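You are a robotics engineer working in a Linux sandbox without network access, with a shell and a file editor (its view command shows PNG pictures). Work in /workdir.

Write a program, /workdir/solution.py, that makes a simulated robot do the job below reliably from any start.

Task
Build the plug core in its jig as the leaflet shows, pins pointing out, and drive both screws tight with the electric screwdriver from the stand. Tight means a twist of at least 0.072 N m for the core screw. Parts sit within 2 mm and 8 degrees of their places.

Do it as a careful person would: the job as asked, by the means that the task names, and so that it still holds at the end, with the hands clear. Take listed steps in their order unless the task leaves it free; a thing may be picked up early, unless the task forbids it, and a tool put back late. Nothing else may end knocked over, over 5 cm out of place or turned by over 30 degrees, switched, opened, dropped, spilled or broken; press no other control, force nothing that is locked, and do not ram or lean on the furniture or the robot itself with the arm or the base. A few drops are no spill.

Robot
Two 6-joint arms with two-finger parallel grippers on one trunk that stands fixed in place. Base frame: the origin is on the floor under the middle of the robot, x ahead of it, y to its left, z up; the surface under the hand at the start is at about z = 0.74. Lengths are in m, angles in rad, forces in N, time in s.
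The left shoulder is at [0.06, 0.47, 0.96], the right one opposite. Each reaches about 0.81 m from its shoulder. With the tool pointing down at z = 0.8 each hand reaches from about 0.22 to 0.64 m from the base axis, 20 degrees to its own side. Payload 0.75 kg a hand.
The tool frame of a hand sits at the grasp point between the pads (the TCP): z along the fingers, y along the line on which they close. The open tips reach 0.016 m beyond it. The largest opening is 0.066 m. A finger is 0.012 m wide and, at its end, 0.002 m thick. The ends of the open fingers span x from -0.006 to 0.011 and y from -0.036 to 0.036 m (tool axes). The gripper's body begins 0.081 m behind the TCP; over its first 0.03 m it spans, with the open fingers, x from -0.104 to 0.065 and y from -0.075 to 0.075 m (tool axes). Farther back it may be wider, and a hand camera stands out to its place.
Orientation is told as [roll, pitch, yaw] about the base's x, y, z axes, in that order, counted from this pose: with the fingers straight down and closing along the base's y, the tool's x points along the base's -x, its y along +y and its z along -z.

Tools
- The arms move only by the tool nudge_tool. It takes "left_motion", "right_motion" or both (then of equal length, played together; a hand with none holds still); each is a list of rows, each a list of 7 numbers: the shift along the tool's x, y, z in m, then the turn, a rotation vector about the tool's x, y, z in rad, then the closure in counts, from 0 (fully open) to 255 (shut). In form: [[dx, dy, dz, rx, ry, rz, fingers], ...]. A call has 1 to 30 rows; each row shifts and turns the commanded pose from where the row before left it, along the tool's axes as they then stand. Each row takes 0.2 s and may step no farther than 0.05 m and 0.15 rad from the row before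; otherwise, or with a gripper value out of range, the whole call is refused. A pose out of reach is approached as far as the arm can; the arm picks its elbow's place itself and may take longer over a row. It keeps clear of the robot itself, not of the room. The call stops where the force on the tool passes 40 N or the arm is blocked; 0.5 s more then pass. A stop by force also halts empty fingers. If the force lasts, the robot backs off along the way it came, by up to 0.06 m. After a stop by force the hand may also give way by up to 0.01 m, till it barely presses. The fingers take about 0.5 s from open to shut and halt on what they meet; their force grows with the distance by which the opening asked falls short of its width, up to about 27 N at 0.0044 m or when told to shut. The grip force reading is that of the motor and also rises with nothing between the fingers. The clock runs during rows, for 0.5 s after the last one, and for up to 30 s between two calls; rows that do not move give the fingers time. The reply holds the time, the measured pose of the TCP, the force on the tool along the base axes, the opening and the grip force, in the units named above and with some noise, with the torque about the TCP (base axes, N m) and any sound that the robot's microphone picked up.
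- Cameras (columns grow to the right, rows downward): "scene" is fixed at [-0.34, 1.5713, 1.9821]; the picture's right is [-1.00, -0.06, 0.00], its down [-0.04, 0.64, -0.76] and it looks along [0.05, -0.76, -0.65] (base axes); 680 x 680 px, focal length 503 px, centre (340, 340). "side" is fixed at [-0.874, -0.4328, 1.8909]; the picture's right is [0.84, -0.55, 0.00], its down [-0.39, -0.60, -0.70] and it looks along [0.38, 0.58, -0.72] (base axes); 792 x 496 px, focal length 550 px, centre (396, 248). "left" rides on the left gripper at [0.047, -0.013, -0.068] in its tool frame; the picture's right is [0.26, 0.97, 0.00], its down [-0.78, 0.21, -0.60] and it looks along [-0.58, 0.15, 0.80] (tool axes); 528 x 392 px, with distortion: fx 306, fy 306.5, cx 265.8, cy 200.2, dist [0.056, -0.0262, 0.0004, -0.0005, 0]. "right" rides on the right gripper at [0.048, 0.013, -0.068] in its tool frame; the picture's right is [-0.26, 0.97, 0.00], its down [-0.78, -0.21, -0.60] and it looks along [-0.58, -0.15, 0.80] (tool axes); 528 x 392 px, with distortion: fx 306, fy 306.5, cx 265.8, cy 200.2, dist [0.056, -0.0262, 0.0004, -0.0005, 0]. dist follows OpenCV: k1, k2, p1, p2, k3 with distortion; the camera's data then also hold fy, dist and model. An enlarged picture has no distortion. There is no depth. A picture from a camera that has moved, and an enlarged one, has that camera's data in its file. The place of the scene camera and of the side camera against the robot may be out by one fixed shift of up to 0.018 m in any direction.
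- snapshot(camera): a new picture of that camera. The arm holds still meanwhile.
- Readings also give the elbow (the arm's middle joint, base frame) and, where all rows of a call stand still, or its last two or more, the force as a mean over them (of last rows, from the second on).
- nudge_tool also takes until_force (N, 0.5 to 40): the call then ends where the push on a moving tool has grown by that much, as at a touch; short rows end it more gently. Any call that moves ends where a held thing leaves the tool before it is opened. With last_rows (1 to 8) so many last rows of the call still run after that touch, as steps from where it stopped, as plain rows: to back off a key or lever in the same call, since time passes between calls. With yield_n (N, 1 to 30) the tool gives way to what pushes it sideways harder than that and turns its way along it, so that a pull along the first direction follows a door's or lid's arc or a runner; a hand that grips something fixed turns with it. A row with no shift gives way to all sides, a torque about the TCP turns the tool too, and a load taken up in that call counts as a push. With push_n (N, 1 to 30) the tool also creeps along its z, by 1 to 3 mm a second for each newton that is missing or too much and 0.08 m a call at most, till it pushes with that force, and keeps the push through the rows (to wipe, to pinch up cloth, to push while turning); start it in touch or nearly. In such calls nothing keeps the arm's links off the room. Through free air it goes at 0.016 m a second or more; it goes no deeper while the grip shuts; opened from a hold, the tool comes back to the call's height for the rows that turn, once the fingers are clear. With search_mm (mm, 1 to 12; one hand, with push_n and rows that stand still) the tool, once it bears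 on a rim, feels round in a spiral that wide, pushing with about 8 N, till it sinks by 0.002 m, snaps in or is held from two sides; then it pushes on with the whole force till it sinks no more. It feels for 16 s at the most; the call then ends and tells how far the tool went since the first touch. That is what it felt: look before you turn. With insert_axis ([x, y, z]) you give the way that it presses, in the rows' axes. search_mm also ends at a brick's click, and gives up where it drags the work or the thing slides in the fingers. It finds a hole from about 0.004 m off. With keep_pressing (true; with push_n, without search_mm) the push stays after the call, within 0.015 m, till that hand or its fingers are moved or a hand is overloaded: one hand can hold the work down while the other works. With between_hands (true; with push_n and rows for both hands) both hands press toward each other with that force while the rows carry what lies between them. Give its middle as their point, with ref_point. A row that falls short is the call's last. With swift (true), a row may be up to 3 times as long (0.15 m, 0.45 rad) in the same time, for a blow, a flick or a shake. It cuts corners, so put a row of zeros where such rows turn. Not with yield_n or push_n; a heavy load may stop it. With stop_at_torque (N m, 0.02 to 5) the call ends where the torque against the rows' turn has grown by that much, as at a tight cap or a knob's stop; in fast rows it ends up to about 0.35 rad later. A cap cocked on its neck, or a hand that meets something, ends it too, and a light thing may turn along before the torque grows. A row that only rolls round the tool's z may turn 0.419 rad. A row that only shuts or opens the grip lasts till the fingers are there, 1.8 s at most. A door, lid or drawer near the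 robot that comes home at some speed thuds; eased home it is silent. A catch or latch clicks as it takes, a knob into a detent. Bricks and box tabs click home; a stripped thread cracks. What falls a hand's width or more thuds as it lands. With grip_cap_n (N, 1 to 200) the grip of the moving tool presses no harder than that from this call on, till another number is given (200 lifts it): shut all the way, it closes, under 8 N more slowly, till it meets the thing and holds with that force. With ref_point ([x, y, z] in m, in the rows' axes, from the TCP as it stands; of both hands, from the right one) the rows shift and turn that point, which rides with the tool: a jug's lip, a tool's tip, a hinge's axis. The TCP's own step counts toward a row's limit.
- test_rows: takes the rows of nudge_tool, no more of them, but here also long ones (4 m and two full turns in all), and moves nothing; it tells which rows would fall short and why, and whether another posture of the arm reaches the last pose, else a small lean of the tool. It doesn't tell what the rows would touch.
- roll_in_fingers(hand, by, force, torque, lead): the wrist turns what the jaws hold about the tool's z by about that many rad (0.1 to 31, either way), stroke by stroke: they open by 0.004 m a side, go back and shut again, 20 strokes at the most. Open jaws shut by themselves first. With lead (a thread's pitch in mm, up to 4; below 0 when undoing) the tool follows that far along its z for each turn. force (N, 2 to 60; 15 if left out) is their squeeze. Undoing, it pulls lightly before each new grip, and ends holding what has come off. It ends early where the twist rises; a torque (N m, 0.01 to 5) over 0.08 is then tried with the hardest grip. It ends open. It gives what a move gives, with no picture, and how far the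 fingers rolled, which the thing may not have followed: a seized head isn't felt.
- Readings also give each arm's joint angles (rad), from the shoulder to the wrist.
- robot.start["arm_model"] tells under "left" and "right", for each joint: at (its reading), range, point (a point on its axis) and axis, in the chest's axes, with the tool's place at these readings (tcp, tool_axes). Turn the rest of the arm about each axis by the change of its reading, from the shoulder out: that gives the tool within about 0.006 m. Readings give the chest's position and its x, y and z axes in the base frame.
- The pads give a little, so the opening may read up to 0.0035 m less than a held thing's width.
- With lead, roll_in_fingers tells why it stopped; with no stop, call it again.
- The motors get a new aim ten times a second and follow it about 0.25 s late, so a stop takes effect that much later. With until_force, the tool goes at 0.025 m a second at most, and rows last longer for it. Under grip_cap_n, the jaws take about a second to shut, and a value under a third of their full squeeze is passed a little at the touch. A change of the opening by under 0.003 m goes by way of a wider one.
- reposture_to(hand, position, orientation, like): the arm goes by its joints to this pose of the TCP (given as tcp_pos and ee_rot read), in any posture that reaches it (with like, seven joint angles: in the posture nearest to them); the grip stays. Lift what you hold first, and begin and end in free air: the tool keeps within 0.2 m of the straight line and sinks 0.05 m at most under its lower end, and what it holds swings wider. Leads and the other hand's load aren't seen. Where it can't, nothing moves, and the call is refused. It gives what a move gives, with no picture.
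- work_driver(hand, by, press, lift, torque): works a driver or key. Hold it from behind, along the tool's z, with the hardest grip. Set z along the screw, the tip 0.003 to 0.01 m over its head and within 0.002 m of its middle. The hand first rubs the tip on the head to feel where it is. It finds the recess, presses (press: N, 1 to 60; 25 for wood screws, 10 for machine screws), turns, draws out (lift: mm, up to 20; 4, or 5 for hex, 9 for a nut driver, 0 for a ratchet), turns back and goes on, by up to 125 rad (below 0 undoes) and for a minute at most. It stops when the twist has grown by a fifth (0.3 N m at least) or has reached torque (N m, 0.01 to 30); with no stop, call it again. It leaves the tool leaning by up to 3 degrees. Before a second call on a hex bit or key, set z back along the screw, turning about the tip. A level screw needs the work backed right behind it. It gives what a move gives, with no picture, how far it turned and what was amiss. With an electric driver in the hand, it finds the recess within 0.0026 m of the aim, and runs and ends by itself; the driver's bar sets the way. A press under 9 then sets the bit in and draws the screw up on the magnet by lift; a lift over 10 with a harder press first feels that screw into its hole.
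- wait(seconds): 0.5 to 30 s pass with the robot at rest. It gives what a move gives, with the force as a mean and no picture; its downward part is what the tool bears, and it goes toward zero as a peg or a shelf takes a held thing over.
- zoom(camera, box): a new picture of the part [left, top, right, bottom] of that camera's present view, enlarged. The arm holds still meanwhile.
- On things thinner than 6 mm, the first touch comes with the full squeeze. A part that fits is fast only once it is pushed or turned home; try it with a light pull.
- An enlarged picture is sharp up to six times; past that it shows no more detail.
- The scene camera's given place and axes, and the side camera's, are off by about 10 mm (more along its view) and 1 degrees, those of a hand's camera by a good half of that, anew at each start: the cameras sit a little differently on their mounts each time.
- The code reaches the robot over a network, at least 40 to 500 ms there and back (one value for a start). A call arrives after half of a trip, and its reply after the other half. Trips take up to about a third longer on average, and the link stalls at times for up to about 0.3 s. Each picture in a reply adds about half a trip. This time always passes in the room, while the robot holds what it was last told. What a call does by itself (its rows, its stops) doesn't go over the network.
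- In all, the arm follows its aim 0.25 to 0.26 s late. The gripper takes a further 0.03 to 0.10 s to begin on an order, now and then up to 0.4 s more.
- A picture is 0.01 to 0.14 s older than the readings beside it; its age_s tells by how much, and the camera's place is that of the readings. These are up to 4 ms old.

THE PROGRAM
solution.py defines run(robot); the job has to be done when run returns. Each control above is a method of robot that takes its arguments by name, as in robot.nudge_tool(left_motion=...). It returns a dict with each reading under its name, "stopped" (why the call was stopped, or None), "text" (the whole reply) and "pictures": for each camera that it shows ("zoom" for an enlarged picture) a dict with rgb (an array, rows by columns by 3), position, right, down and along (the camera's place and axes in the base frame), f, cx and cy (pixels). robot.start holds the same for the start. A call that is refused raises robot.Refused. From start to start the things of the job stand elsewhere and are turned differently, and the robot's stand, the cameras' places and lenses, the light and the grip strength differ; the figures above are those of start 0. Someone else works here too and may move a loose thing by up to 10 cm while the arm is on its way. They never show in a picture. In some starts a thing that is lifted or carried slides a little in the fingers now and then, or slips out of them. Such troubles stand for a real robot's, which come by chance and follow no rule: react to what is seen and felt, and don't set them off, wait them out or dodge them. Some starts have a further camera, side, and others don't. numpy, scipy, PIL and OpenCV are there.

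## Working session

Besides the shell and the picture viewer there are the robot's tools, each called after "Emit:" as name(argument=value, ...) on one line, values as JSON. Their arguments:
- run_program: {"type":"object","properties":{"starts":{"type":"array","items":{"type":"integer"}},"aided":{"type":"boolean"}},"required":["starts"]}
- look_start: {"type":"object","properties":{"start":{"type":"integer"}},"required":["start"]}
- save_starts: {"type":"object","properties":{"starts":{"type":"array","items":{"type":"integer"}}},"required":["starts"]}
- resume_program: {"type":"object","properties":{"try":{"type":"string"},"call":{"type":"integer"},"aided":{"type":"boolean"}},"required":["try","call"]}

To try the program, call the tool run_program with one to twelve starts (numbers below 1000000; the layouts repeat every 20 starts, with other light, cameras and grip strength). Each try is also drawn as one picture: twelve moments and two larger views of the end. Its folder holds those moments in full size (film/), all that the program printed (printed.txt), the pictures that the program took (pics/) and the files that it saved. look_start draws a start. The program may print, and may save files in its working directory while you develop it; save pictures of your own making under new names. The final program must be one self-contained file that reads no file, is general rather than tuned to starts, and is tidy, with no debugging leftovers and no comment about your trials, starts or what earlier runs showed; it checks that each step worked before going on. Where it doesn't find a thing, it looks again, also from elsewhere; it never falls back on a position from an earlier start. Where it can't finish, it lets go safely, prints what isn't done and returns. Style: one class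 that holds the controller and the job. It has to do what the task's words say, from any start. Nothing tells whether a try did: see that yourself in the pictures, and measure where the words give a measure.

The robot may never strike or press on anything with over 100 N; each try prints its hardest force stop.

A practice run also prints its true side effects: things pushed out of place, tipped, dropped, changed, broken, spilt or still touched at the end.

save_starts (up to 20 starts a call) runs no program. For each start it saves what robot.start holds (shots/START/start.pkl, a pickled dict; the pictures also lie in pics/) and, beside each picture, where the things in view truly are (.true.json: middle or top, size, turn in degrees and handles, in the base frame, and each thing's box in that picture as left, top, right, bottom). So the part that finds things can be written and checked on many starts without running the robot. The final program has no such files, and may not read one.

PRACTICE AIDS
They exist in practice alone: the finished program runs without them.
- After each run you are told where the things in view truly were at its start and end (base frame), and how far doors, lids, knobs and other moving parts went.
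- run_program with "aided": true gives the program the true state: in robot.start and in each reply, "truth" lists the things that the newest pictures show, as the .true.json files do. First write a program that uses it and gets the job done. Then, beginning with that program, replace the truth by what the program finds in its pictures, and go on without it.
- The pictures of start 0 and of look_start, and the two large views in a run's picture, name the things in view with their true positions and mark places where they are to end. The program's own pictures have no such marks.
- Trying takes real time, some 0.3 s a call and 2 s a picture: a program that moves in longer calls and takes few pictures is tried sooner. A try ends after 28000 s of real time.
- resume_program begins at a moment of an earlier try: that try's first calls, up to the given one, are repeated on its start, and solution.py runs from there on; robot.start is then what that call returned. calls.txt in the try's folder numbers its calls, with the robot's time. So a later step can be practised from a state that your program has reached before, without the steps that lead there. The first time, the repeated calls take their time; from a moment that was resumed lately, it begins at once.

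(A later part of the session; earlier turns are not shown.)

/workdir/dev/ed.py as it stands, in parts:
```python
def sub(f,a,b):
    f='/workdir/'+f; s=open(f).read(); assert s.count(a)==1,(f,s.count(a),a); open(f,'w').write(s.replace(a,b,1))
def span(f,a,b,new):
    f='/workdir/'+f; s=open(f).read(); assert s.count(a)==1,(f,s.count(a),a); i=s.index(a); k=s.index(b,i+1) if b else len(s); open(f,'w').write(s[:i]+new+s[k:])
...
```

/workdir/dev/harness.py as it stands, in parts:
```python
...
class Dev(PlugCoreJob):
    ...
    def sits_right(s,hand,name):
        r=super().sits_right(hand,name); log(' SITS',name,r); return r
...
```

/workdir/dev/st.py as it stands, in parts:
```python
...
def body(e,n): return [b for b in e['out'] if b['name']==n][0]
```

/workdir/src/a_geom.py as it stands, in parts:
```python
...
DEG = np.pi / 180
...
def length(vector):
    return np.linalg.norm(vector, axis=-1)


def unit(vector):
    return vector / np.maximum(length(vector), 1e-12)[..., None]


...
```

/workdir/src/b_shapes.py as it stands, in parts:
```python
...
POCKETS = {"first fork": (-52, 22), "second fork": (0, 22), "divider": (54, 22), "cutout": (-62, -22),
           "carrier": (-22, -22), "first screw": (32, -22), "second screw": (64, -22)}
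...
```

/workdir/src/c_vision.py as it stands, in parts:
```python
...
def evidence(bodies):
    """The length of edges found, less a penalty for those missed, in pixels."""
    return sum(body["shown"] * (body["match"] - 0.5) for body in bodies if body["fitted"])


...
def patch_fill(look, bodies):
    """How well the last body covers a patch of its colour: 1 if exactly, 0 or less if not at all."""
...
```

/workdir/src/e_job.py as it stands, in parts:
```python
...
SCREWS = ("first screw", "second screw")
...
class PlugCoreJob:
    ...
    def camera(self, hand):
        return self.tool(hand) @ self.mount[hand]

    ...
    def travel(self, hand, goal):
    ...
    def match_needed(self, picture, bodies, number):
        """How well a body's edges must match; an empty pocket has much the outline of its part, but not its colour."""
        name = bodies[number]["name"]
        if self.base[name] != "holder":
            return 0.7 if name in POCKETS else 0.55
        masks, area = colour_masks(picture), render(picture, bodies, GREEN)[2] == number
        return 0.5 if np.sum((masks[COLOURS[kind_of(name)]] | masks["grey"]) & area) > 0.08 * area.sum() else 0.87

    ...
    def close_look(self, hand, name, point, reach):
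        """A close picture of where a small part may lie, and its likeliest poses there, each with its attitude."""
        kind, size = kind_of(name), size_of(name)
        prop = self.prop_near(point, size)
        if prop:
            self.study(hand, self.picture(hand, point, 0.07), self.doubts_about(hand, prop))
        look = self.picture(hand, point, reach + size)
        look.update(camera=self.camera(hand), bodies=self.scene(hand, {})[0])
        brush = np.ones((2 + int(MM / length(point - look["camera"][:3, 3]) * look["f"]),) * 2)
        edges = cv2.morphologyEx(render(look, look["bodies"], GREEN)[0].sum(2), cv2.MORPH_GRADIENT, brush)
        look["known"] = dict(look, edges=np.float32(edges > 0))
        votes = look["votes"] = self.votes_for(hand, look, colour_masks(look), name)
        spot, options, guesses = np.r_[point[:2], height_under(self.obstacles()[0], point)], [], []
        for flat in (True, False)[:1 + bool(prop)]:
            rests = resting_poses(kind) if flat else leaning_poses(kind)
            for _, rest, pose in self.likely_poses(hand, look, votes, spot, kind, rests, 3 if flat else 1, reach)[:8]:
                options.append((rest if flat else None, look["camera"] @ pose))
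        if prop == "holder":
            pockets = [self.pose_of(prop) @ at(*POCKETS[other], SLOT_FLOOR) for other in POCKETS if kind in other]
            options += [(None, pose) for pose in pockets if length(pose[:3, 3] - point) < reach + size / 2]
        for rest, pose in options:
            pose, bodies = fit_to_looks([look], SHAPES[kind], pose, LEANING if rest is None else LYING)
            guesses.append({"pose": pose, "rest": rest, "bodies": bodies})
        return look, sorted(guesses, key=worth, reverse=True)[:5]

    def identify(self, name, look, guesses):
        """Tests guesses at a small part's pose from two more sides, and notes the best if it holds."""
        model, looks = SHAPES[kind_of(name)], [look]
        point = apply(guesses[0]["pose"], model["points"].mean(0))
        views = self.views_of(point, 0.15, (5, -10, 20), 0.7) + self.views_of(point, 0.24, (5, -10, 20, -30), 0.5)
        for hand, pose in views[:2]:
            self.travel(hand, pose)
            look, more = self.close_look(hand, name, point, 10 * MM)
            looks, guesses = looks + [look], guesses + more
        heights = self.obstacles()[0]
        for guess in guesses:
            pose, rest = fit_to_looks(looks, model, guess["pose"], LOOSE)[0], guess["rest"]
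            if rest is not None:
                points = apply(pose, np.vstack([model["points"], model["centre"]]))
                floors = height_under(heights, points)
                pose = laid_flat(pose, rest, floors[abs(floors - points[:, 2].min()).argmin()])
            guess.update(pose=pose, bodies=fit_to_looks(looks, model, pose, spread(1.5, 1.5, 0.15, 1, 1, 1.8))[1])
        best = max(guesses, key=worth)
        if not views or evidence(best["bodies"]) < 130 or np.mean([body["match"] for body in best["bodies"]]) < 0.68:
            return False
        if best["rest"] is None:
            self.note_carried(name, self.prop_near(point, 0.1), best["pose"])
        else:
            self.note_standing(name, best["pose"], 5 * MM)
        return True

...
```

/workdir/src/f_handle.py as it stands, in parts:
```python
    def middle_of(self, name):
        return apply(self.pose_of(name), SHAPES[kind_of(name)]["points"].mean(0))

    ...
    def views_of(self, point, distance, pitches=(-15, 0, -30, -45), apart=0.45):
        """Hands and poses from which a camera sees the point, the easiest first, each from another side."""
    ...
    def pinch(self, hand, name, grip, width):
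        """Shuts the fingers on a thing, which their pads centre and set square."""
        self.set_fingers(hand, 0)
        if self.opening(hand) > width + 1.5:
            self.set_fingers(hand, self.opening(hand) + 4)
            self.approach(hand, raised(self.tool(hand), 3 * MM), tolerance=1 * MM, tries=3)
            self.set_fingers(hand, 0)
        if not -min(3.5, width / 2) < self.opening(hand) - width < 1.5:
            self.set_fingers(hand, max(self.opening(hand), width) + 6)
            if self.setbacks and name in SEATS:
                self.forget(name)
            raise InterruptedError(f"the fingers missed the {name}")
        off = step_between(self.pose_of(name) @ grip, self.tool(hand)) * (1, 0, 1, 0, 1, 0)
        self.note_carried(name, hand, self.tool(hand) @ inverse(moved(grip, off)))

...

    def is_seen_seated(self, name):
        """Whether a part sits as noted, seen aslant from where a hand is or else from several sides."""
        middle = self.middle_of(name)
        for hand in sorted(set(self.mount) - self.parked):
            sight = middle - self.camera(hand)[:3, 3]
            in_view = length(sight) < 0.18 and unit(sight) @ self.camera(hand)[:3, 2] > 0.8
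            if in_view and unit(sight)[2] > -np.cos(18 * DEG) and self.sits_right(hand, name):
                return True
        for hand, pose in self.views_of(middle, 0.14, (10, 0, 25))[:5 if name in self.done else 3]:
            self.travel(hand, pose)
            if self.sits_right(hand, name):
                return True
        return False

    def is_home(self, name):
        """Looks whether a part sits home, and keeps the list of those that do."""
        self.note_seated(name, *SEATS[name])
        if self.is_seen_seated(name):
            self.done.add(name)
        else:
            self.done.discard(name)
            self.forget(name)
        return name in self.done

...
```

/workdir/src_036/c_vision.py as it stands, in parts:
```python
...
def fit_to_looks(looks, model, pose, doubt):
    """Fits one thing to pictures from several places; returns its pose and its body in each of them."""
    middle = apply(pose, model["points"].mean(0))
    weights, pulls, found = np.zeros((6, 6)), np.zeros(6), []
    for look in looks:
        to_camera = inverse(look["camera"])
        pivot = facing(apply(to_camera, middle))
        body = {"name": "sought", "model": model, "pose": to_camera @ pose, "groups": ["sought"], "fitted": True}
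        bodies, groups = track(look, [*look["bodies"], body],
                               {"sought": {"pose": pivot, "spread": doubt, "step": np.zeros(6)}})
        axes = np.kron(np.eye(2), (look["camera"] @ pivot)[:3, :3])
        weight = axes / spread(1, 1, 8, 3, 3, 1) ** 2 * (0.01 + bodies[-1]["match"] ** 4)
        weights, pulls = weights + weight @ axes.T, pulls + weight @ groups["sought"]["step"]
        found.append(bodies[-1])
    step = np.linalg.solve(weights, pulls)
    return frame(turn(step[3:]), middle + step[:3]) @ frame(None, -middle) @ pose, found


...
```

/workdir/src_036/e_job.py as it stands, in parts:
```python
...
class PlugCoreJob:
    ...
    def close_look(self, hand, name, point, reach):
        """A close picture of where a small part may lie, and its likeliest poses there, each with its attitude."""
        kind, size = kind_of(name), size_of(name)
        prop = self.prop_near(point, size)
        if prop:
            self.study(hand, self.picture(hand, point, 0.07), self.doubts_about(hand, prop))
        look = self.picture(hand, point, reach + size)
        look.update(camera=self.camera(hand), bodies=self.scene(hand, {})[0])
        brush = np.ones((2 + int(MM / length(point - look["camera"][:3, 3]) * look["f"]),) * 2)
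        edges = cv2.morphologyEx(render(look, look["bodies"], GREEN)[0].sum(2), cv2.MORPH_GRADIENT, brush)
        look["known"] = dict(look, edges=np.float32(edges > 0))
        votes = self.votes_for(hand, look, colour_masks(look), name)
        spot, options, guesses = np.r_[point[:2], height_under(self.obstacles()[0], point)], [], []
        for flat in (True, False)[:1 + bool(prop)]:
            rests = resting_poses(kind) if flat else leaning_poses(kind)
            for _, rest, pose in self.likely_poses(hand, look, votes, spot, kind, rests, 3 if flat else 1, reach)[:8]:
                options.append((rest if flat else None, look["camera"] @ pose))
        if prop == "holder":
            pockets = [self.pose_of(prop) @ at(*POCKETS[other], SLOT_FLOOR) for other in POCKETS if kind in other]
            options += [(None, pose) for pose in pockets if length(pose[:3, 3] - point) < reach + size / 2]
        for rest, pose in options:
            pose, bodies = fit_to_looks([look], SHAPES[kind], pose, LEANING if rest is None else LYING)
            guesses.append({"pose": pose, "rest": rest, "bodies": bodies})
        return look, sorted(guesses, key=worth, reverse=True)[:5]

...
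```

```bash
cd /workdir; cat src/g_drive.py; cat dev/harness.py; cat dev/full.py
```

```text
    # ------------------------------------------------------------ the screwdriver

    def head_of(self, name):
        return apply(self.pose_of(name), SCREW_LENGTH * MM * UP)

    def driver_is_away(self):
        return self.base.get("driver") == "stand" and abs(yaw_of(self.socket["driver"])) < 20 * DEG

    def take_driver(self):
        """Takes the driver from the side, so that the camera looks down its shaft; returns the hand that has it."""
        if self.base.get("driver") in HANDS:
            return self.base["driver"]
        self.locate("driver")
        hand, grip, width, skew = self.plan_grip("driver")
        if self.socket["driver"] is None:
            self.pick("driver", hand, grip, width, skew)
            return hand
        self.set_fingers(hand, OPEN)
        self.travel(hand, self.pose_of("driver") @ grip @ at(0, 0, -50))
        for tolerance in (2 * MM, 1 * MM):
            seen = self.look_at(hand, "stand", 0.11)
            if "driver" not in seen:
                if self.setbacks % 4 == 3:
                    self.forget("driver" if seen else "stand")
                raise InterruptedError("the driver cannot be made out in its stand")
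            self.approach(hand, self.pose_of("driver") @ grip, tolerance=tolerance, tries=4, stride=15 * MM)
        self.pinch(hand, "driver", grip, width)
        self.approach(hand, raised(self.tool(hand), 0.08), self.bit(), 3 * MM, 2)
        return hand

    def bit(self):
        return self.local["driver"][:3, 3]

    def see_bit(self, target):
        """Measures how the driver sits in the fingers and where the target is under its bit."""
        if not self.sees_held("driver", target, apply(self.pose_of("driver"), 0.06 * UP), 0.05):
            raise InterruptedError(f"the driver cannot be made out over the {target}")

    def over_screw(self, name, attitude, level):
        """The tool's pose that has the bit at a level (mm) over the screw's head."""
        return frame(attitude[:3, :3], self.head_of(name) + level * MM * UP) @ inverse(self.local["driver"])

    def off_screw(self, name):
        return (self.pose_of("driver")[:3, 3] - self.head_of(name)) / MM

    def sees_bit_in(self, name):
        self.see_bit("cover")
        return length(self.off_screw(name)[:2]) < 2.6

    def set_bit(self, name, hand, attitude):
        """Brings the bit down on the screw's head and stirs till it drops into the recess."""
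        self.travel(hand, self.over_screw(name, attitude, 20))
        for _ in range(3):
            for level in (5, 2):
                self.see_bit("cover")
                self.approach(hand, self.over_screw(name, attitude, level), self.bit(), level * 0.35 * MM)
            self.load[hand] = -2.5
            self.stir(hand, [self.over_screw(name, attitude, -3)] * 8, [MM] * 7 + [0], self.bit())
            if self.sees_bit_in(name):
                return
            self.draw_out(hand, self.bit())
        raise InterruptedError(f"the bit does not find the head of the {name}")

    def run_down(self, name, hand, attitude):
        """Presses, which starts the motor, for twice the time that the screw needs to run down and come tight."""
        self.note_seated(name, "cover", SEATS[name][1] @ at(0, 0, -SCREW_TRAVEL))
        joints, force, firm = self.joints_for(hand, self.over_screw(name, attitude, -5)), DRIVING_PRESS, 0
        self.press(hand, joints, force / 4)
        self.press(hand, joints, force, 8)
        for _ in range(9):
            was_firm = self.force(hand)[2] > DRIVING_PRESS - 3
            force += np.clip(DRIVING_PRESS - self.force(hand)[2], -2, 3)
            self.press(hand, joints, force, 6)
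            firm += was_firm and self.force(hand)[2] > DRIVING_PRESS - 2
            if firm == 4 or self.off_screw(name)[2] < -13 or force > 1.7 * DRIVING_PRESS:
                break
        for force in (5, 1):
            self.press(hand, self.joints[hand], force)
        if firm < 4 or not self.sees_bit_in(name):
            raise InterruptedError(f"the bit has not stayed firmly in the {name}")

    def drive(self, name):
        """Drives one screw; after a mishap it begins with a look at the core and a fresh grip on the driver."""
        if self.setbacks:
            self.return_driver()
            self.settle_core()
        hand, attitudes = self.take_driver(), self.goals_of("driver")
        choice = self.easiest("driver", attitudes, self.variety(len(attitudes)))
        if choice is None:
            raise InterruptedError("the driver does not get to the screws the way it is held")
        self.set_bit(name, hand, attitudes[choice])
        self.run_down(name, hand, attitudes[choice])
        self.draw_out(hand, self.bit())

    def stand_driver(self, hand):
        """Lets the held driver down into its stand, turned as nearly as it was as the hand can."""
        def goal(level):
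            return self.over_stand(level)[choice] @ inverse(self.local["driver"])

        choice = self.easiest("driver", self.over_stand(0), abs(DRIVER_TURNS) / 3)
        if choice is None:
            self.put_down("driver", hand)
            raise InterruptedError("the driver does not get to its stand the way it is held")
        self.travel(hand, goal(20))
        for level in (8, 4):
            self.see_bit("stand")
            self.approach(hand, goal(level), self.bit(), level * 0.25 * MM, 4)
        self.lower(hand, goal(-12), self.bit(), 4 * MM, 2.5 * TOUCH)
        if length(gap_between(self.tool(hand), goal(-14), self.bit())[:3]) > 7.5 * MM:
            raise InterruptedError("the bit missed the hole of the stand")
        self.approach(hand, goal(-60), self.bit(), 3 * MM, 1)
        self.approach(hand, goal(-64.5), tolerance=1 * MM, tries=3, stride=2.5 * MM)
        for opening in (self.opening(hand) + 3, OPEN):
            self.set_fingers(hand, opening)
        self.note_seated("driver", "stand", DRIVER_SOCKET @ frame(about_z(DRIVER_TURNS[choice] * DEG)))
        self.approach(hand, self.tool(hand) @ at(0, 0, -55), tolerance=5 * MM, tries=1, stride=15 * MM)
        seen = self.look_at(hand, "stand", 0.11)
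        if seen and "driver" not in seen:
            self.forget("driver")
            raise InterruptedError("the driver does not stand in its stand")

    def return_driver(self):
        for _ in range(4):
            if not self.driver_is_away():
                self.stand_driver(self.take_driver())

    def settle_core(self):
        """Sees to it that the closed core still lies in its jig."""
        if "cover" in self.base and not self.is_seen_seated("cover"):
            self.forget("shell")
            self.last_seen["core"], self.large_parts = self.last_seen["shell"], ("core",)
        if "core" in self.large_parts:
            self.persist(self.fit, "core")
            self.forget("core")
            self.large_parts = ("shell", "cover")
            for name in STEPS:
                self.note_seated(name, SEATS[name][0], self.socket[name])

    # ------------------------------------------------------------ the job as a whole

    def get_clear(self):
        """After a mishap: lifts the hands off the work and notes what they have lost."""
        for hand in set(HANDS) - self.parked:
            held = next((name for name, base in self.base.items() if base == hand), None)
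            self.relax(hand)
            if apply(self.tool(hand), TIP)[2] < TABLE + (0.22 if held == "driver" else 0.06):
                self.draw_out(hand, self.bit() if held == "driver" else TIP)
            if held:
                self.set_fingers(hand, 0)
            if held and self.opening(hand) < 1:
                self.forget(held)
            if held not in self.base:
                self.set_fingers(hand, OPEN)
            elif held != "driver" and self.setbacks % 3 == 0:
                self.put_down(held, hand)

    def persist(self, step, *arguments):
        """Does a step, and after a mishap gets clear and does it again."""
        before, self.setbacks = self.setbacks, 0
        while self.setbacks < 12:
            try:
                if self.setbacks:
                    self.get_clear()
                outcome, self.setbacks = step(*arguments), before
                return outcome
            except InterruptedError as mishap:
                print("Mishap:", mishap)
                self.setbacks += 1
        raise RuntimeError("too many mishaps in one step")

    def work(self):
        self.persist(self.survey)
        for name in FIXTURES:
            self.persist(self.find, name)
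        for name in POCKETS:
            self.persist(self.locate, name)
        for name in STEPS:
            if name == "cover":
                self.mend(name)
            self.persist(self.fit, name)
        for _ in range(3):
            for name in self.loose:
                self.persist(self.drive, name)
            self.persist(self.return_driver)
            self.persist(self.settle_core)
            self.loose = [name for name in self.loose if not self.persist(self.is_seen_seated, name)]
            if not self.loose:
                return
        raise RuntimeError("a screw's head stays above the cover")

    def free_hands(self):
        """Puts away what the hands still hold, and takes them clear of the work."""
        for name, hand in list(self.base.items()):
            if hand in HANDS and name == "driver" and self.setbacks < 6:
                self.return_driver()
            elif hand in HANDS:
                self.put_down(name, hand)
        for hand in sorted(set(HANDS) - self.parked):
            self.park(hand)

    def run(self):
        for stage in (self.work, lambda: self.persist(self.free_hands)):
            try:
                stage()
            except (RuntimeError, self.robot.Refused) as trouble:
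                print("Cannot go on:", trouble)
        undone = [f"the {name} is not fitted" for name in STEPS if name not in self.done]
        undone += [f"the {name} is not tight" for name in self.loose]
        undone += ["the core is out of its jig"] * ("core" in self.large_parts)
        undone += ["the driver is not back in its stand"] * (not self.driver_is_away())
        print("Not done: " + "; ".join(undone) if undone else "The plug core is built and both screws are tight.")


# ---- development harness (not part of the final program)
import pickle, time, os, traceback, warnings
warnings.filterwarnings("ignore",message="Gimbal")
np.set_printoptions(precision=2,suppress=True,linewidth=200)
LOG=[None]; LAST=[None]; NCALL=[0]; JOB=[None]
def log(*a):
    if LOG[0] is None: LOG[0]=open('log.txt','w')
    print(f'[{NCALL[0]}]',*a,file=LOG[0],flush=True)
def ps(T): return '(%.1f %.1f %.1f | %.1f %.1f %.1f)'%(*(T[:3,3]*1000),*Rotation.from_matrix(T[:3,:3]).as_euler('xyz',degrees=True))
def ss(v): return '(%.1f %.1f %.1f | %.1f %.1f %.1f)'%tuple(v/spread(1,1,1,1,1,1))
class Counted:
    def __init__(s,r): s.r=r; s.start=r.start; s.Refused=r.Refused; s.moves=[]
    def __getattr__(s,n):
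        def f(**k):
            out=getattr(s.r,n)(**k); NCALL[0]+=1
            if out.get('stopped'): log('STOPPED',out['stopped'])
            t=out['text']
            if 'out of reach' in t: i=t.find('out of reach'); log('SHORT',t[i+40:i+240].split('\n')[0])
            for key in ('heard','sound','microphone'):
                if key in t.lower(): i=t.lower().find(key); log('SOUND',t[max(0,i-30):i+120].replace('\n',' ')); break
            if out.get('truth'):
                for q in out['truth']: TRUTH[q['name']]=q
                TRUTH['all']=out['truth']
            return out
        return f
TRUTH={}; T0=time.time()
_track=track
def track(picture,bodies,groups):
    out=_track(picture,bodies,groups); TRACKS.append((picture,bodies,groups,out)); return out
TRACKS=[]; GUESS=[]; _worth=worth
def worth(g): GUESS.append(g); return _worth(g)
def dump(tag):
    if not TRACKS: return ''
    picture,bodies,groups,out=max(TRACKS,key=lambda t:evidence(t[3][0])); TRACKS.clear()
    key=lambda m: next((k for k,v in SHAPES.items() if v['points'] is m['points']),None) or float(np.min(abs(m['points'][:,1]))*2000-.4)
    strip=lambda B:[{**{k:v for k,v in b.items() if k!='edges'},'model':key(b['model'])} for b in B]
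    with open('fits.pkl','ab') as f: pickle.dump(dict(n=NCALL[0],tag=tag,png=cv2.imencode('.jpg',picture['rgb'].astype('u1'),[1,97,cv2.IMWRITE_JPEG_SAMPLING_FACTOR,cv2.IMWRITE_JPEG_SAMPLING_FACTOR_444])[1],f=picture['f'],centre=picture['centre'],bodies=strip(bodies),groups=groups,out=strip(out[0])),f)
    return ' '.join('%s %.2f/%d %s'%(b['name'],b['match'],b['shown'],ss(out[1][b['name']]['step'])) for b in out[0] if b['fitted'] and b['shown']>0)
class Dev(PlugCoreJob):
    def study(s,hand,picture,doubts,*a,**k):
        TRACKS.clear(); r=super().study(hand,picture,doubts,*a,**k); log('  study',hand[0],dump('study')); return r
    def recognise(s,hand,wide,votes,point,name):
        TRACKS.clear(); t=time.process_time(); r=super().recognise(hand,wide,votes,point,name); log('  recognise',hand[0],name,point[:2]*1000,r,dump('recognise'),'%.1fs'%(time.process_time()-t)); return r
    def close_look(s,hand,name,point,reach):
        t=time.process_time(); look,g=super().close_look(hand,name,point,reach); TRACKS.clear()
        log('  close',hand[0],name,point*1000,[('F' if q['rest'] is not None else 'L')+'%.2f/%d'%(q['bodies'][0]['match'],q['bodies'][0]['shown']) for q in g[:3]],'%.1fs'%(time.process_time()-t))
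        B=look['bodies']+(g[0]['bodies'] if g else []); TRACKS.append((look,B,{},(B,{'sought':{'step':np.zeros(6)}}))); dump('close'); s.checkpoint('close',name=name,point=point,hand=hand,reach=reach); return look,g
    def identify(s,name,look,guesses):
        t=time.process_time(); GUESS.clear(); r=super().identify(name,look,guesses); TRACKS.clear()
        G=sorted({id(g):g for g in GUESS if len(g['bodies'])>1}.values(),key=_worth,reverse=True); mid=SHAPES[kind_of(name)]['points']; mid=(mid.max(0)+mid.min(0))/2
        log(' IDENT',name,r,'%.0fs'%(time.process_time()-t),*['%s%d %s %s t%.0f;'%('F' if g['rest'] is not None else 'L',_worth(g),np.array([b['match'] for b in g['bodies']]),(apply(g['pose'],mid)*1000).round(),np.arccos(np.clip(g['pose'][2,2],-1,1))/DEG) for g in G[:2]],
            'TRUE',[(*[round(v*1000) for v in q['centre']],q.get('tilt')) for q in TRUTH.get('all',[]) if q['name'].endswith(kind_of(name))]); return r
    def find_mount(s,hand):
        TRACKS.clear(); r=super().find_mount(hand); log('mount',hand,[('%.2f'%t[3][0][0]['match'],ss(t[3][1]['fingers']['step'])) for t in TRACKS]); dump('mount'); return r
    def send(s,hand,aims,**k):
        r=super().send(hand,aims,**k)
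        with open('moves.pkl','ab') as f: pickle.dump(dict(n=NCALL[0],hand=hand,rows=len(aims),aim=s.aim[hand],u=s.joints[hand],tool=s.tool(hand),bias=s.bias[hand],F=s.reading[hand+'_contact_force'],M=s.reading[hand+'_ft_torque'],w=s.opening(hand),t=s.reading['time_s'],held=[n for n,b in s.base.items() if b==hand]),f)
        return r
    def approach(s,hand,goal,point=TIP,*a,**k):
        n=NCALL[0]; r=super().approach(hand,goal,point,*a,**k); log('  approach',NCALL[0]-n,ss(gap_between(s.tool(hand),goal,point))); return r
    def reset_aim(s,hand):
        b,t=s.bias[hand],s.tool(hand); super().reset_aim(hand); log(' RESET',hand,b*1000,ss(gap_between(t,s.tool(hand),TIP)))
    def travel(s,hand,goal):
        r=super().travel(hand,goal); log(' travel',hand[0],s.joints[hand],ss(gap_between(s.tool(hand),goal,TIP))); return r
    def where(s,hand):
        n=next((n for n,b in s.base.items() if b==hand and n in SEATS and SEATS[n][0] in s.base),None)
        return ss(step_between(s.over_seat(n,0),s.pose_of(n))) if n else ''
    def stir(s,hand,poses,radii,point=TIP):
        super().stir(hand,poses,radii,point); log('    stir',s.where(hand),s.force(hand),'%.1f'%s.load[hand])
    def lower(s,hand,goal,point=TIP,*a,**k):
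        n=NCALL[0]; r=super().lower(hand,goal,point,*a,**k); log('  lower',NCALL[0]-n,ss(gap_between(s.tool(hand),goal,point)),s.force(hand),s.where(hand)); return r
    def plan_grip(s,name):
        t=time.process_time(); r=super().plan_grip(name); log('PLAN',name,r[0],'lean %.0f'%(np.arcsin((s.pose_of(name)@r[1])[2,0])/DEG),r[2:],'at',ps(s.pose_of(name)),s.base[name],'%.1fs'%(time.process_time()-t)); return r
    def put_down(s,name,hand):
        log('PUT DOWN',name); super().put_down(name,hand); log(' put at',s.last_seen[name]*1000)
    def feel_in(s,name,hand,dip):
        log(' FEEL',name,dip); return super().feel_in(name,hand,dip)
    def sees_held(s,name,*a):
        r=super().sees_held(name,*a); log('  held',r,s.where(s.base[name])); return r
    def sees_hold(s,name,picture):
        hand=s.base[name]; B,G=s.scene(hand,{name:HELD}); tl=lambda: np.arccos(np.clip(s.pose_of(name)[2,2],-1,1))/DEG; t0=tl()
        r=super().sees_hold(name,picture); TRACKS.clear(); TRACKS.append((picture,B,G,s.scene(hand,{name:HELD}))); dump('hold')
        q=min([q for q in TRUTH.get('all',[]) if q['name'].endswith(kind_of(name))],key=lambda q:length(np.array(q['centre'])-s.middle_of(name)),default={})
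        log('  HOLD',name,r,ss(step_between(G[name]['pose'],inverse(s.mount[hand])@s.local[name]@inverse([b for b in B if b['name']==name][0]['pose'])@G[name]['pose'])),'tilt %.0f>%.0f true %s'%(t0,tl(),q.get('tilt',0 if q else None))); return r
    def pinch(s,hand,name,grip,width):
        try: super().pinch(hand,name,grip,width)
        finally: log('  pinch',name,width,'%.1f'%s.opening(hand))
    def sits_right(s,hand,name):
        r=super().sits_right(hand,name); log(' SITS',name,r); return r
    def probe(s,tag):
        hand=s.base['driver']; p=s.picture(hand,apply(s.pose_of('driver'),(0,0,.003)),.012)
        B,G=s.scene(hand,{'driver':HELD}); TRACKS.clear(); TRACKS.append((p,B,G,(B,G))); dump(tag)
        log('S',tag,min(((s.pose_of('driver')[:3,3]-s.head_of(n))*1000 for n in SCREWS),key=length),s.reading[hand+'_contact_force'],[(q.get('pivot') or q['centre'],q.get('tilt'),q.get('yaw',q.get('now'))) for q in TRUTH.get('all',[]) if q['name'].endswith(('screw','shaft','driver'))])
    def sees_bit_in(s,name):
        r=super().sees_bit_in(name); s.probe('check'); return r
    def press(s,hand,joints,force,rows=1):
        super().press(hand,joints,force,rows)
        if force>0: log('FELT %.1f'%force,s.force(hand),min((s.off_screw(n) for n in SCREWS),key=length))
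    def persist(s,step,*a):
        def wrapped_step(*a):
            try: return step(*a)
            except InterruptedError as e: log('MISHAP',e); s.checkpoint('mishap'); raise
        log('STEP',step.__name__,*a); r=super().persist(wrapped_step,*a); s.checkpoint(step.__name__); return r
    def checkpoint(s,tag,**extra):
        if tag in('fit','mishap','failed'): log('TRUTH',[(q['name'][-7:],*[round(v*1000) for v in q['centre']],q.get('yaw'),q.get('tilt')) for q in TRUTH.get('all',[]) if abs(q['centre'][1])<.46 and not q['name'].endswith(('leaflet','shaft',': o'))])
        log('CHECKPOINT',tag,'t=%.0f'%s.reading['time_s']); d={k:v for k,v in s.__dict__.items() if k not in('robot','overviews')}; d['reading']={k:v for k,v in s.reading.items() if k!='pictures'}
        d['lens']={h:dict(s.robot.start['pictures'][h],rgb=np.zeros((392,528,0))) for h in HANDS}
        d['extra']=extra; d['truth']=TRUTH.get('all'); pickle.dump(d,open(f'state{NCALL[0]}.pkl','wb'))
    @classmethod
    def resume(cls,robot,run,n):
        s=cls.__new__(cls); d=pickle.load(open(f'/workdir/runs/{run}/state{n}.pkl','rb')); s.robot=Counted(robot); s.robot.start=dict(robot.start,pictures=d.pop('lens')); s.__dict__.update(d); s.overviews=[]; NCALL[0]=n; s.done={k for k in SEATS if s.base.get(k)==SEATS[k][0]}; s.loose=list(SCREWS); s.large_parts=d.get('large_parts',('shell','cover'))
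        if 'core' not in s.slots: s.slots['core']=len(s.estimate)+np.arange(4); s.estimate=np.pad(s.estimate,(0,4)); s.covariance=np.pad(s.covariance,(0,4))
        return s
    @classmethod
    def auto(cls,robot):
        import glob
        for f in sorted(glob.glob('/workdir/runs/0[3-9]*/calls.txt'),reverse=True):
            d=os.path.dirname(f)
            for l in open(f):
                w=l.split()
                if len(w)>2 and w[0].isdigit() and abs(float(w[1])-robot.start['time_s'])<.11 and os.path.exists(f'{d}/state{w[0]}.pkl'):
                    if np.allclose(pickle.load(open(f'{d}/state{w[0]}.pkl','rb'))['reading']['right_tcp_pos'],robot.start['right_tcp_pos'],atol=.002): return cls.resume(robot,os.path.basename(d),int(w[0]))
    limit=2700
    def route_to(s,*a):
        if time.time()-T0>s.limit: raise RuntimeError('dev time limit')
        return super().route_to(*a)
    def work(s):
        try: super().work(); log('FINISHED')
        except Exception: log('FAILED',traceback.format_exc()); print(traceback.format_exc()[-100:]); s.checkpoint('failed')
        s.report()
    def report(s):
        for n in s.base: log('MAP',n,s.base[n],ps(s.pose_of(n)))
        for h in HANDS: log('ERR',h,s.estimate[s.slots[h]][:8]/DEG,ss(s.estimate[s.slots[h]][8:14]),'bias',s.bias[h]*1000)
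def run(robot):
    Dev(Counted(robot)).run()
```

```bash
cd /workdir; grep -n "fill" src/*.py; grep -n "def fit_to_looks" -A32 src/c_vision.py; grep -n "def patch_fill" -A22 src/c_vision.py; grep -n "def evidence" -A8 src/c_vision.py; cat v/id1.txt | cut -c1-200 | head -60
```

```text
src/c_vision.py:69:            cv2.fillPoly(mask, [((p - (x0, y0)) * 16).astype(np.int32) for p in loops if len(p)], 1, shift=4)
src/c_vision.py:326:def patch_fill(look, bodies):
src/c_vision.py:349:        found.append(dict(bodies[-1], fill=patch_fill(look, bodies)))
335:def fit_to_looks(looks, model, pose, doubt):
336-    """Fits one thing to pictures from several places; returns its pose and its body in each of them."""
337-    middle = apply(pose, model["points"].mean(0))
338-    weights, pulls, found = np.zeros((6, 6)), np.zeros(6), []
339-    for look in looks:
340-        to_camera = inverse(look["camera"])
341-        pivot = facing(apply(to_camera, middle))
342-        body = {"name": "sought", "model": lit(model, pose), "pose": to_camera @ pose, "groups": ["sought"],
343-                "fitted": True}
344-        bodies, groups = track(look, [*look["bodies"], body],
345-                               {"sought": {"pose": pivot, "spread": doubt, "step": np.zeros(6)}})
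346-        axes = np.kron(np.eye(2), (look["camera"] @ pivot)[:3, :3])
347-        weight = axes / spread(1, 1, 8, 3, 3, 1) ** 2 * (0.01 + bodies[-1]["match"] ** 4)
348-        weights, pulls = weights + weight @ axes.T, pulls + weight @ groups["sought"]["step"]
349-        found.append(dict(bodies[-1], fill=patch_fill(look, bodies)))
350-    step = np.linalg.solve(weights, pulls)
351-    return frame(turn(step[3:]), middle + step[:3]) @ frame(None, -middle) @ pose, found
352-
353-
354-def fit_small_hold(picture, bodies, groups, name, firmness):
355-    """The body of a part that may have slid and swung between the pads, and whether it shows clearly.
356-
357-    A glossy face may have any colour, so only where edges run counts. `firmness` is the share by which
358-    a swung part must fit better.
359-    """
360-    small, pivot = shrunk(picture, 2), groups[name]["pose"]
361-    body = next(body for body in bodies if body["name"] == name)
362-    reach = int(8 * MM / pivot[2, 3] * small["f"])
363-    edges = np.pad(edge_field(small["rgb"]), ((reach, reach), (reach, reach), (0, 0)))
364-    pixels = project(small, pivot[:3, 3]) + np.stack(np.meshgrid(*[np.arange(-reach, reach + 1)] * 2), -1)
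365-    slides = apply(inverse(pivot), sight_lines(small, pixels) * pivot[2, 3]) * (1, 1, 0)
366-    painted, fits = dict(body["model"], colour=255 * abs(body["model"]["normal"])), []
367-    for swing in 12 * np.sinh(np.linspace(-2.2, 2.2, 19)) * DEG:
326:def patch_fill(look, bodies):
327-    """How well the last body covers a patch of its colour: 1 if exactly, 0 or less if not at all."""
328-    small = shrunk(look, 3)
329-    votes = cv2.resize(look["votes"], small["rgb"].shape[1::-1], interpolation=cv2.INTER_NEAREST)
330-    area = render(small, bodies, GREEN)[2] == len(bodies) - 1
331-    around = cv2.dilate(np.uint8(area), np.ones((1 + int(0.7 * area.sum() ** 0.5),) * 2)) > area
332-    return (np.sum(votes[area] > 0) - np.sum(votes[around] > 0)) / (area.sum() + 50)
333-
334-
335-def fit_to_looks(looks, model, pose, doubt):
336-    """Fits one thing to pictures from several places; returns its pose and its body in each of them."""
337-    middle = apply(pose, model["points"].mean(0))
338-    weights, pulls, found = np.zeros((6, 6)), np.zeros(6), []
339-    for look in looks:
340-        to_camera = inverse(look["camera"])
341-        pivot = facing(apply(to_camera, middle))
342-        body = {"name": "sought", "model": lit(model, pose), "pose": to_camera @ pose, "groups": ["sought"],
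343-                "fitted": True}
344-        bodies, groups = track(look, [*look["bodies"], body],
345-                               {"sought": {"pose": pivot, "spread": doubt, "step": np.zeros(6)}})
346-        axes = np.kron(np.eye(2), (look["camera"] @ pivot)[:3, :3])
347-        weight = axes / spread(1, 1, 8, 3, 3, 1) ** 2 * (0.01 + bodies[-1]["match"] ** 4)
348-        weights, pulls = weights + weight @ axes.T, pulls + weight @ groups["sought"]["step"]
241:def evidence(bodies):
242-    """The length of edges found, less a penalty for those missed, in pixels."""
243-    return sum(body["shown"] * (body["match"] - 0.5) for body in bodies if body["fitted"])
244-
245-
246-def track(picture, bodies, groups):
247-    """The bodies and groups fitted to the picture; a group that fits badly is sought farther off."""
248-    def settled(scene):
249-        refine(shrunk(picture, 2), *scene, GREEN, (8, 4))
82
103  273 fork    REAL 1 lead0.84 F 256 m0.84 0.76 0.93 c 0.87  0.91  0.90 e[ 0 -5  0] t 90/90
103  460 cutout  REAL 1 lead0.84 F 435 m0.98 0.96 0.94 c 0.22  0.27  0.03 e[-1 -4  0] t  0/0
103  557 carrier REAL 1 lead0.99 F 774 m0.98 0.96 0.82 c 0.62  0.50  0.45 e[-1 -5  0] t  0/0
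103  747 screw   REAL 1 lead0.74 F 350 m0.78 0.78 0.89 c 0.45  0.55  0.52 e[-4 -3  1] t 84/82
103  812 screw   REAL 1 lead0.89 F 425 m0.86 0.85 0.87 c 0.40  0.50  0.49 e[-1 -4  1] t 84/82
103  941 screw   REAL 1 lead0.83 F 365 m0.83 0.77 0.90 c 0.51  0.52  0.48 e[-2 -4  1] t 84/81
107  210 fork    REAL 1 lead0.97 F 556 m0.94 0.93 0.93 c 0.83  0.85  0.78 e[9 2 0] t  0/0
107  422 cutout  REAL 1 lead0.93 F 697 m0.95 0.96 0.98 c 0.53  0.64  0.10 e[8 0 0] t  0/0
107  479 cutout  REAL 1 lead0.95 F 726 m0.94 0.96 0.98 c 0.64  0.73  0.44 e[8 0 0] t  0/0
107  535 cutout  REAL 1 lead0.95 F 760 m0.95 0.98 0.95 c 0.62  0.00  0.24 e[8 0 0] t  0/0
107  590 cutout  REAL 1 lead0.95 F 716 m0.95 0.97 0.97 c 0.63  0.61  0.51 e[8 0 0] t  0/0
107  652 cutout  REAL 1 lead0.97 F 756 m0.91 0.97 0.96 c 0.67  0.62  0.03 e[8 0 0] t  0/0
107  706 cutout  REAL 1 lead0.93 F 724 m0.93 1.00 0.96 c 0.00  0.64  0.31 e[8 0 0] t  0/0
107  760 cutout  REAL 1 lead0.92 F 676 m0.93 0.94 0.96 c 0.74  0.66  0.29 e[8 0 0] t  0/0
107  818 cutout  REAL 1 lead0.99 F 756 m0.96 0.97 0.97 c 0.00  0.44  0.00 e[8 0 0] t  0/0
107  881 cutout  REAL 1 lead0.97 F 733 m0.96 0.96 0.97 c 0.64  0.26  0.00 e[8 0 0] t  0/0
107  942 cutout  REAL 1 lead0.87 F 705 m0.94 0.97 0.90 c 0.55  0.52  0.77 e[8 0 0] t  0/0
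111  278 fork    REAL 1 lead0.89 F 633 m0.87 0.97 0.86 c 0.80  0.82  0.84 e[0 3 0] t 90/90
111  522 carrier REAL 1 lead0.90 F 828 m0.85 0.90 0.95 c 0.43  0.33  0.29 e[2 3 0] t  0/0
112  375 divider REAL 1 lead0.84 F 646 m0.85 0.98 1.00 c 0.63  0.36  0.84 e[5 4 0] t  0/0
112  496 cutout  REAL 1 lead0.96 F 746 m0.97 0.95 0.97 c 0.81  0.80  0.60 e[4 4 0] t  0/0
112  534 cutout  REAL 1 lead0.93 F 681 m0.93 0.91 0.80 c 0.80  0.79  0.49 e[3 4 0] t 90/90
112  588 cutout  REAL 1 lead0.98 F 737 m0.98 0.96 0.92 c 0.69  0.76  0.51 e[4 4 0] t  0/0
112  690 carrier REAL 1 lead0.92 F 749 m0.83 0.83 0.93 c 0.39  0.33  0.34 e[6 3 0] t  0/0
113  269 fork    REAL 1 lead0.89 L 346 m0.93 0.90 0.81 c 0.32  0.32  0.11 e[4 0 0] t 69/56
113  305 fork    REAL 1 lead0.76 L 267 m0.83 0.84 0.85 c 0.56  0.31  0.13 e[ 4  1 -1] t 66/56
113  348 fork    REAL 1 lead0.69 L 198 m0.92 0.80 0.84 c 0.82  0.13  0.86 e[4 1 0] t 57/56
113  369 fork    REAL 1 lead0.99 L 222 m0.93 0.86 0.79 c 0.81  0.36  0.28 e[4 1 0] t 57/56
113  431 fork    REAL 1 lead0.98 F 715 m0.96 0.96 0.89 c 0.87  0.87  0.75 e[5 0 0] t 90/90
113  453 fork    REAL 1 lead0.86 F 642 m0.84 0.97 0.84 c 0.82  0.88  0.78 e[5 0 0] t 90/90
113  483 fork    REAL 1 lead0.96 F 759 m0.99 0.95 0.96 c 0.83  0.85  0.82 e[5 1 0] t 90/90
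113  508 fork    REAL 1 lead0.93 F 653 m0.93 0.93 0.89 c 0.80  0.86  0.50 e[4 0 0] t 90/90
113  530 fork    REAL 1 lead0.92 F 683 m0.95 0.96 0.96 c 0.79  0.83  0.81 e[5 1 0] t 90/90
113  630 divider REAL 1 lead0.99 F 598 m0.93 1.00 0.99 c 0.23  0.26  0.03 e[4 0 0] t  0/5
113  776 carrier REAL 1 lead0.98 F 965 m0.97 0.90 0.98 c 0.47  0.35  0.43 e[5 1 0] t  0/0
113  928 screw   REAL 1 lead0.83 F 353 m0.85 0.75 0.89 c 0.27  0.36  0.31 e[6 1 1] t 84/81
113  993 screw   REAL 1 lead0.83 F 367 m0.83 0.78 0.90 c 0.34  0.29  0.53 e[4 0 1] t 84/82
113 1063 screw   REAL 1 lead0.77 F 353 m0.81 0.75 0.89 c 0.40  0.31  0.56 e[4 2 1] t 84/81
113 1130 screw   REAL 1 lead0.72 F 351 m0.76 0.74 0.91 c 0.37  0.32  0.52 e[5 1 1] t 84/82
113 1205 screw   REAL 1 lead0.94 F 415 m0.94 0.81 0.88 c 0.52  0.29  0.53 e[4 2 1] t 84/82
113 1303 screw   REAL 1 lead0.89 F 403 m0.88 0.85 0.82 c 0.57  0.55  0.50 e[ 4 -1  1] t 84/81
113 1363 screw   REAL 1 lead0.77 F 325 m0.75 0.80 0.76 c 0.45  0.61  0.45 e[4 0 1] t 84/81
114  239 fork    REAL 0 lead0.74 F 207 m0.70 0.62 0.65 c 0.51  0.38  0.30 e[ 0 -5  0] t180/0
114  255 fork    REAL 0 lead0.79 F 127 m0.54 0.60 0.63 c 0.33  0.38  0.28 e[-2 -4  0] t180/0
114  272 fork    REAL 0 lead0.80 F 174 m0.65 0.60 0.74 c 0.37  0.35  0.27 e[-1 -4  0] t  0/0
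114  288 fork    REAL 1 lead0.97 F 229 m0.79 0.60 0.67 c 0.51  0.38  0.27 e[ 0 -4  0] t180/0
114  380 divider fake 0 lead0.94 F  98 m1.00 0.88 0.20 c 0.25  0.36  0.25 e[ 0 40 14] t 90/90
114  391 divider fake 0 lead0.86 L  68 m0.98 0.09 0.43 c 0.30 -0.11 -0.05 e[-2 62 23] t 93/90
114  428 divider REAL 1 lead0.95 L 491 m0.95 0.95 0.86 c 0.79  0.51  0.73 e[-1 -3  0] t 88/90
114  460 divider fake 1 lead0.90 F 144 m0.94 0.93 0.87 c 0.25  0.36  0.25 e[ 0 39 14] t 90/90
114  519 divider fake 1 lead0.82 F 246 m0.83 0.78 0.54 c-0.28 -0.18 -0.38 e[-114  -29    0] t  0/90
114  564 divider fake 1 lead0.79 F 346 m0.78 0.64 0.69 c 0.29  0.41  0.34 e[-103   -8   -6] t 90/90
114  580 divider fake 1 lead0.79 F 350 m0.82 0.66 0.67 c 0.30  0.25  0.00 e[-101  -12   -6] t 90/90
114  609 divider fake 1 lead0.81 F 254 m0.76 0.74 0.60 c-0.43 -0.83 -0.40 e[-112  -28    0] t  0/90
114  646 divider fake 1 lead0.79 F 371 m0.81 0.76 0.66 c 0.25  0.25  0.25 e[-102  -11   -6] t 90/90
114  681 divider fake 1 lead0.83 F 294 m0.68 0.60 0.83 c 0.21  0.06  0.21 e[-99  -8  -6] t 90/90
114  714 divider fake 1 lead0.77 F 316 m0.72 0.69 0.72 c-0.21 -0.11 -0.32 e[-115  -26   -6] t 90/90
114  758 divider fake 1 lead0.85 F 316 m0.81 0.63 0.73 c-0.05 -0.36 -0.57 e[-109  -29    0] t  0/90
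114  800 divider fake 1 lead0.91 F 374 m0.88 0.74 0.71 c 0.24  0.07 -0.29 e[-114  -23    0] t  0/90
```

```bash
cd /workdir; for r in 033 036 042; do grep -h "SITS" runs/${r}_*/log.txt | sed 's/^\[[0-9]*\] *//' | sort | uniq -c; echo; done; grep -h " pinch " runs/03[36]_*/log.txt runs/042_*/log.txt | awk '{n=$(NF-2); d=$NF-$(NF-1); printf "%s %.0f %.1f\n", n, $(NF-1), d}' | sort | awk '{k=$1" "$2; a[k]=a[k]" "$3} END{for(k in a) print k":"a[k]}' | sort | cut -c1-330; cat dev/ed.py
```

```text
     12 SITS carrier True
      1 SITS cover False
     12 SITS cover True
      3 SITS cutout False
     12 SITS cutout True
     12 SITS divider True
     12 SITS first fork True
     12 SITS first screw True
      1 SITS second fork False
     12 SITS second fork True
     12 SITS second screw True
      1 SITS shell False
     12 SITS shell True

      1 SITS carrier False
     20 SITS carrier True
     10 SITS cover True
      2 SITS cutout False
     20 SITS cutout True
      1 SITS divider False
     21 SITS divider True
     21 SITS first fork True
     18 SITS first screw True
     21 SITS second fork True
     18 SITS second screw True
      2 SITS shell False
     21 SITS shell True

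     16 SITS carrier True
     10 SITS cover True
     17 SITS cutout True
     18 SITS divider True
     20 SITS first fork True
      6 SITS first screw True
     10 SITS second fork False
     19 SITS second fork True
      6 SITS second screw True
     20 SITS shell True

carrier 16: -1.3 6.1
carrier 17: -0.7 -0.7 -0.7 -0.8 -0.8 -0.8 -0.9 -0.9 -0.9 -0.9 -0.9 -0.9 -0.9 -0.9 -1.0 -1.0 -1.0 -1.0 -1.0 -1.0 -1.0 -1.0 -1.0 -1.0 -1.1 -1.1 -1.1 -1.1 -1.1 -1.3 -1.3 -1.4 -1.4
cover 50: -0.5 -0.6 -0.7 -0.7 -0.7 -0.8 -0.8 -0.8 -0.8 -0.8 -0.8 -0.8 -0.8 -0.8 -0.8 -0.9 -0.9 -0.9 -0.9 -0.9 -0.9 -0.9 -0.9 -1.0 -1.0 -1.0 -1.1 -1.1 -1.1 -1.2 -1.2 -1.3 -1.3 -1.4 -1.4 -1.5
cutout 12: -1.0 -1.0 -1.0 -1.0 -1.0 -1.0 -1.0 -1.0 -1.0 -1.0 -1.0 -1.1 -1.1 -1.1 -1.1 -1.1 -1.1 -1.2 -1.2 -1.2 -1.2 -1.2 -1.2 -1.2 -1.2 -1.2 -1.2 -1.2 -1.3 -1.3 -1.3 -1.4 -1.4 -1.5 -1.5 5.7 5.9 5.9 5.9 5.9 5.9 5.9 5.9 6.0 6.0 6.0 6.0 6.1 6.1 6.1
cutout 8: -1.2 -1.4
divider 26: -0.8 -0.9 -0.9 -0.9 -1.0 -1.0 -1.0 -1.0 -1.0 -1.1 -1.1 -1.1 -1.1 -1.1 -1.1 -1.2 -1.2 -1.2 -1.2 -1.2 -1.2 -1.2 -1.2 -1.2 -1.2 -1.2 -1.2 -1.2 -1.2 -1.3 -1.3 -1.3 -1.3 -1.3 -1.4 -1.4 -1.4 -3.1 5.7 5.8 5.9 6.3 8.9
divider 3: -0.8 -0.8 -0.8
driver 42: -0.1 -0.1 -0.1 -0.2 -0.2 -0.2 -0.2 -0.2 -0.2 -0.3 -0.3 -0.3 -0.3 -0.3 -0.3 -0.4 -0.4 -0.4 -0.4 -0.4 -0.4 -0.4 -0.5 -0.6 -0.6 -0.7
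fork 22: -0.5 -0.6 -0.7 -0.7 -0.8 -0.8 -0.8 -0.8 -0.8 -0.8 -0.8 -0.8 -0.8 -0.8 -0.8 -0.8 -0.8 -0.8 -0.9 -0.9 -0.9 -0.9 -0.9 -0.9 -0.9 -0.9 -0.9 -1.0 -1.0 -1.0 -1.0 -1.0 -1.0 -1.0 -1.0 -1.0 -1.0 -1.0 -1.0 -1.0 -1.0 -1.0 -1.1 -1.1 -1.1 -1.1 -1.1 -1.1 -1.1 -1.1 -1.1 -1.1 -1.1 -1.1 -1.2 -1.2 -1.2 -1.2 -1.2 -1.2 -1.3 -1.3 -1.3 -1.3 -
fork 4: -0.3 -0.5
screw 9: -0.2 -0.3 -0.4 -0.4 -0.5 -0.5 -0.5 -0.5 -0.5 -0.5 -0.5 -0.5 -0.5 -0.5 -0.6 -0.6 -0.6 -0.6 -0.6 -0.6 -0.6 -0.7 -0.7 -0.7 -0.7 -0.7 -0.7 -0.7 -0.7 -0.7 -0.7 -0.7 -0.7 -0.7 -0.7 -0.7 -0.8 -0.8 -0.8 -0.8 -0.8 -0.8 -0.8 -0.9 -0.9 -0.9 -0.9 -0.9 -0.9 -0.9 -0.9 -0.9 -0.9 -0.9 -0.9 -0.9 -0.9 -0.9 -1.0 -1.0 -1.1 -1.2
shell 24: -0.6 -0.8
shell 50: -0.5 -0.6 -0.7 -0.7 -0.7 -0.8 -0.8 -0.8 -0.8 -0.8 -0.9 -0.9 -0.9 -0.9 -0.9 -0.9 -0.9 -1.0 -1.0 -1.0 -1.0 -1.1 -1.1 -1.1 -1.1 -1.2 -1.2 -1.2 -1.4 -1.4 -1.4 -1.4 5.7
def sub(f,a,b):
    f='/workdir/'+f; s=open(f).read(); assert s.count(a)==1,(f,s.count(a),a); open(f,'w').write(s.replace(a,b,1))
def span(f,a,b,new):
    f='/workdir/'+f; s=open(f).read(); assert s.count(a)==1,(f,s.count(a),a); i=s.index(a); k=s.index(b,i+1) if b else len(s); open(f,'w').write(s[:i]+new+s[k:])
A,B,C,D,E,F,G,H='src/a_geom.py src/b_shapes.py src/c_vision.py src/d_arm.py src/e_job.py src/f_handle.py src/g_drive.py dev/harness.py'.split()
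```

```bash
cd /workdir/dev; python - <<'E'
from ed import *
span(C,'def patch_fill(look, bodies):','def fit_to_looks','')
sub(C,'found.append(dict(bodies[-1], fill=patch_fill(look, bodies)))','found.append(bodies[-1])')
sub(E,'votes = look["votes"] = self.votes_for','votes = self.votes_for')
sub(E,'evidence(best["bodies"]) < 130 or np.mean([body["match"] for body in best["bodies"]]) < 0.68','evidence(best["bodies"]) < 170 or np.mean([body["match"] for body in best["bodies"]]) < 0.65')
sub(E,'''        if self.base[name] != "holder":
            return 0.7 if name in POCKETS else 0.55
''','''        if self.base[name] != "holder":
            return 0.55 if name not in POCKETS else 0.6 if self.socket[name] is None else 0.7
''')
sub(F,'-min(3.5, width / 2)','-min(2.5, width / 2)')
span(F,'    def is_seen_seated(self, name):','    def is_home','''    def is_seen_seated(self, name):
        """Whether a part sits as noted, seen aslant; a new screw, which may just lie so, is seen from two sides."""
        def is_proven_by(hand):
            side = unit(middle - self.camera(hand)[:3, 3])
            if all(side @ other < np.cos(20 * DEG) for other in sides) and self.sits_right(hand, name):
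                sides.append(side)
            return len(sides) > (name in SCREWS and name not in self.done)

        middle, sides = self.middle_of(name), []
        for hand in sorted(set(self.mount) - self.parked):
            sight = middle - self.camera(hand)[:3, 3]
            in_view = length(sight) < 0.18 and unit(sight) @ self.camera(hand)[:3, 2] > 0.8
            if in_view and unit(sight)[2] > -np.cos(18 * DEG) and is_proven_by(hand):
                return True
        for hand, pose in self.views_of(middle, 0.14, (10, 0, 25))[:5 if name in self.done or sides else 3]:
            self.travel(hand, pose)
            if is_proven_by(hand):
                return True
        return False

''')
E
cd ..; grep -n "match_needed" src/*.py; grep -n '"votes"' src/*.py; ./mk full; awk 'length>120' src/*.py
```

```text
src/e_job.py:375:    def match_needed(self, picture, bodies, number):
src/e_job.py:390:                if body["fitted"] and body["shown"] > 60 and body["match"] > self.match_needed(picture, bodies, number)}
```

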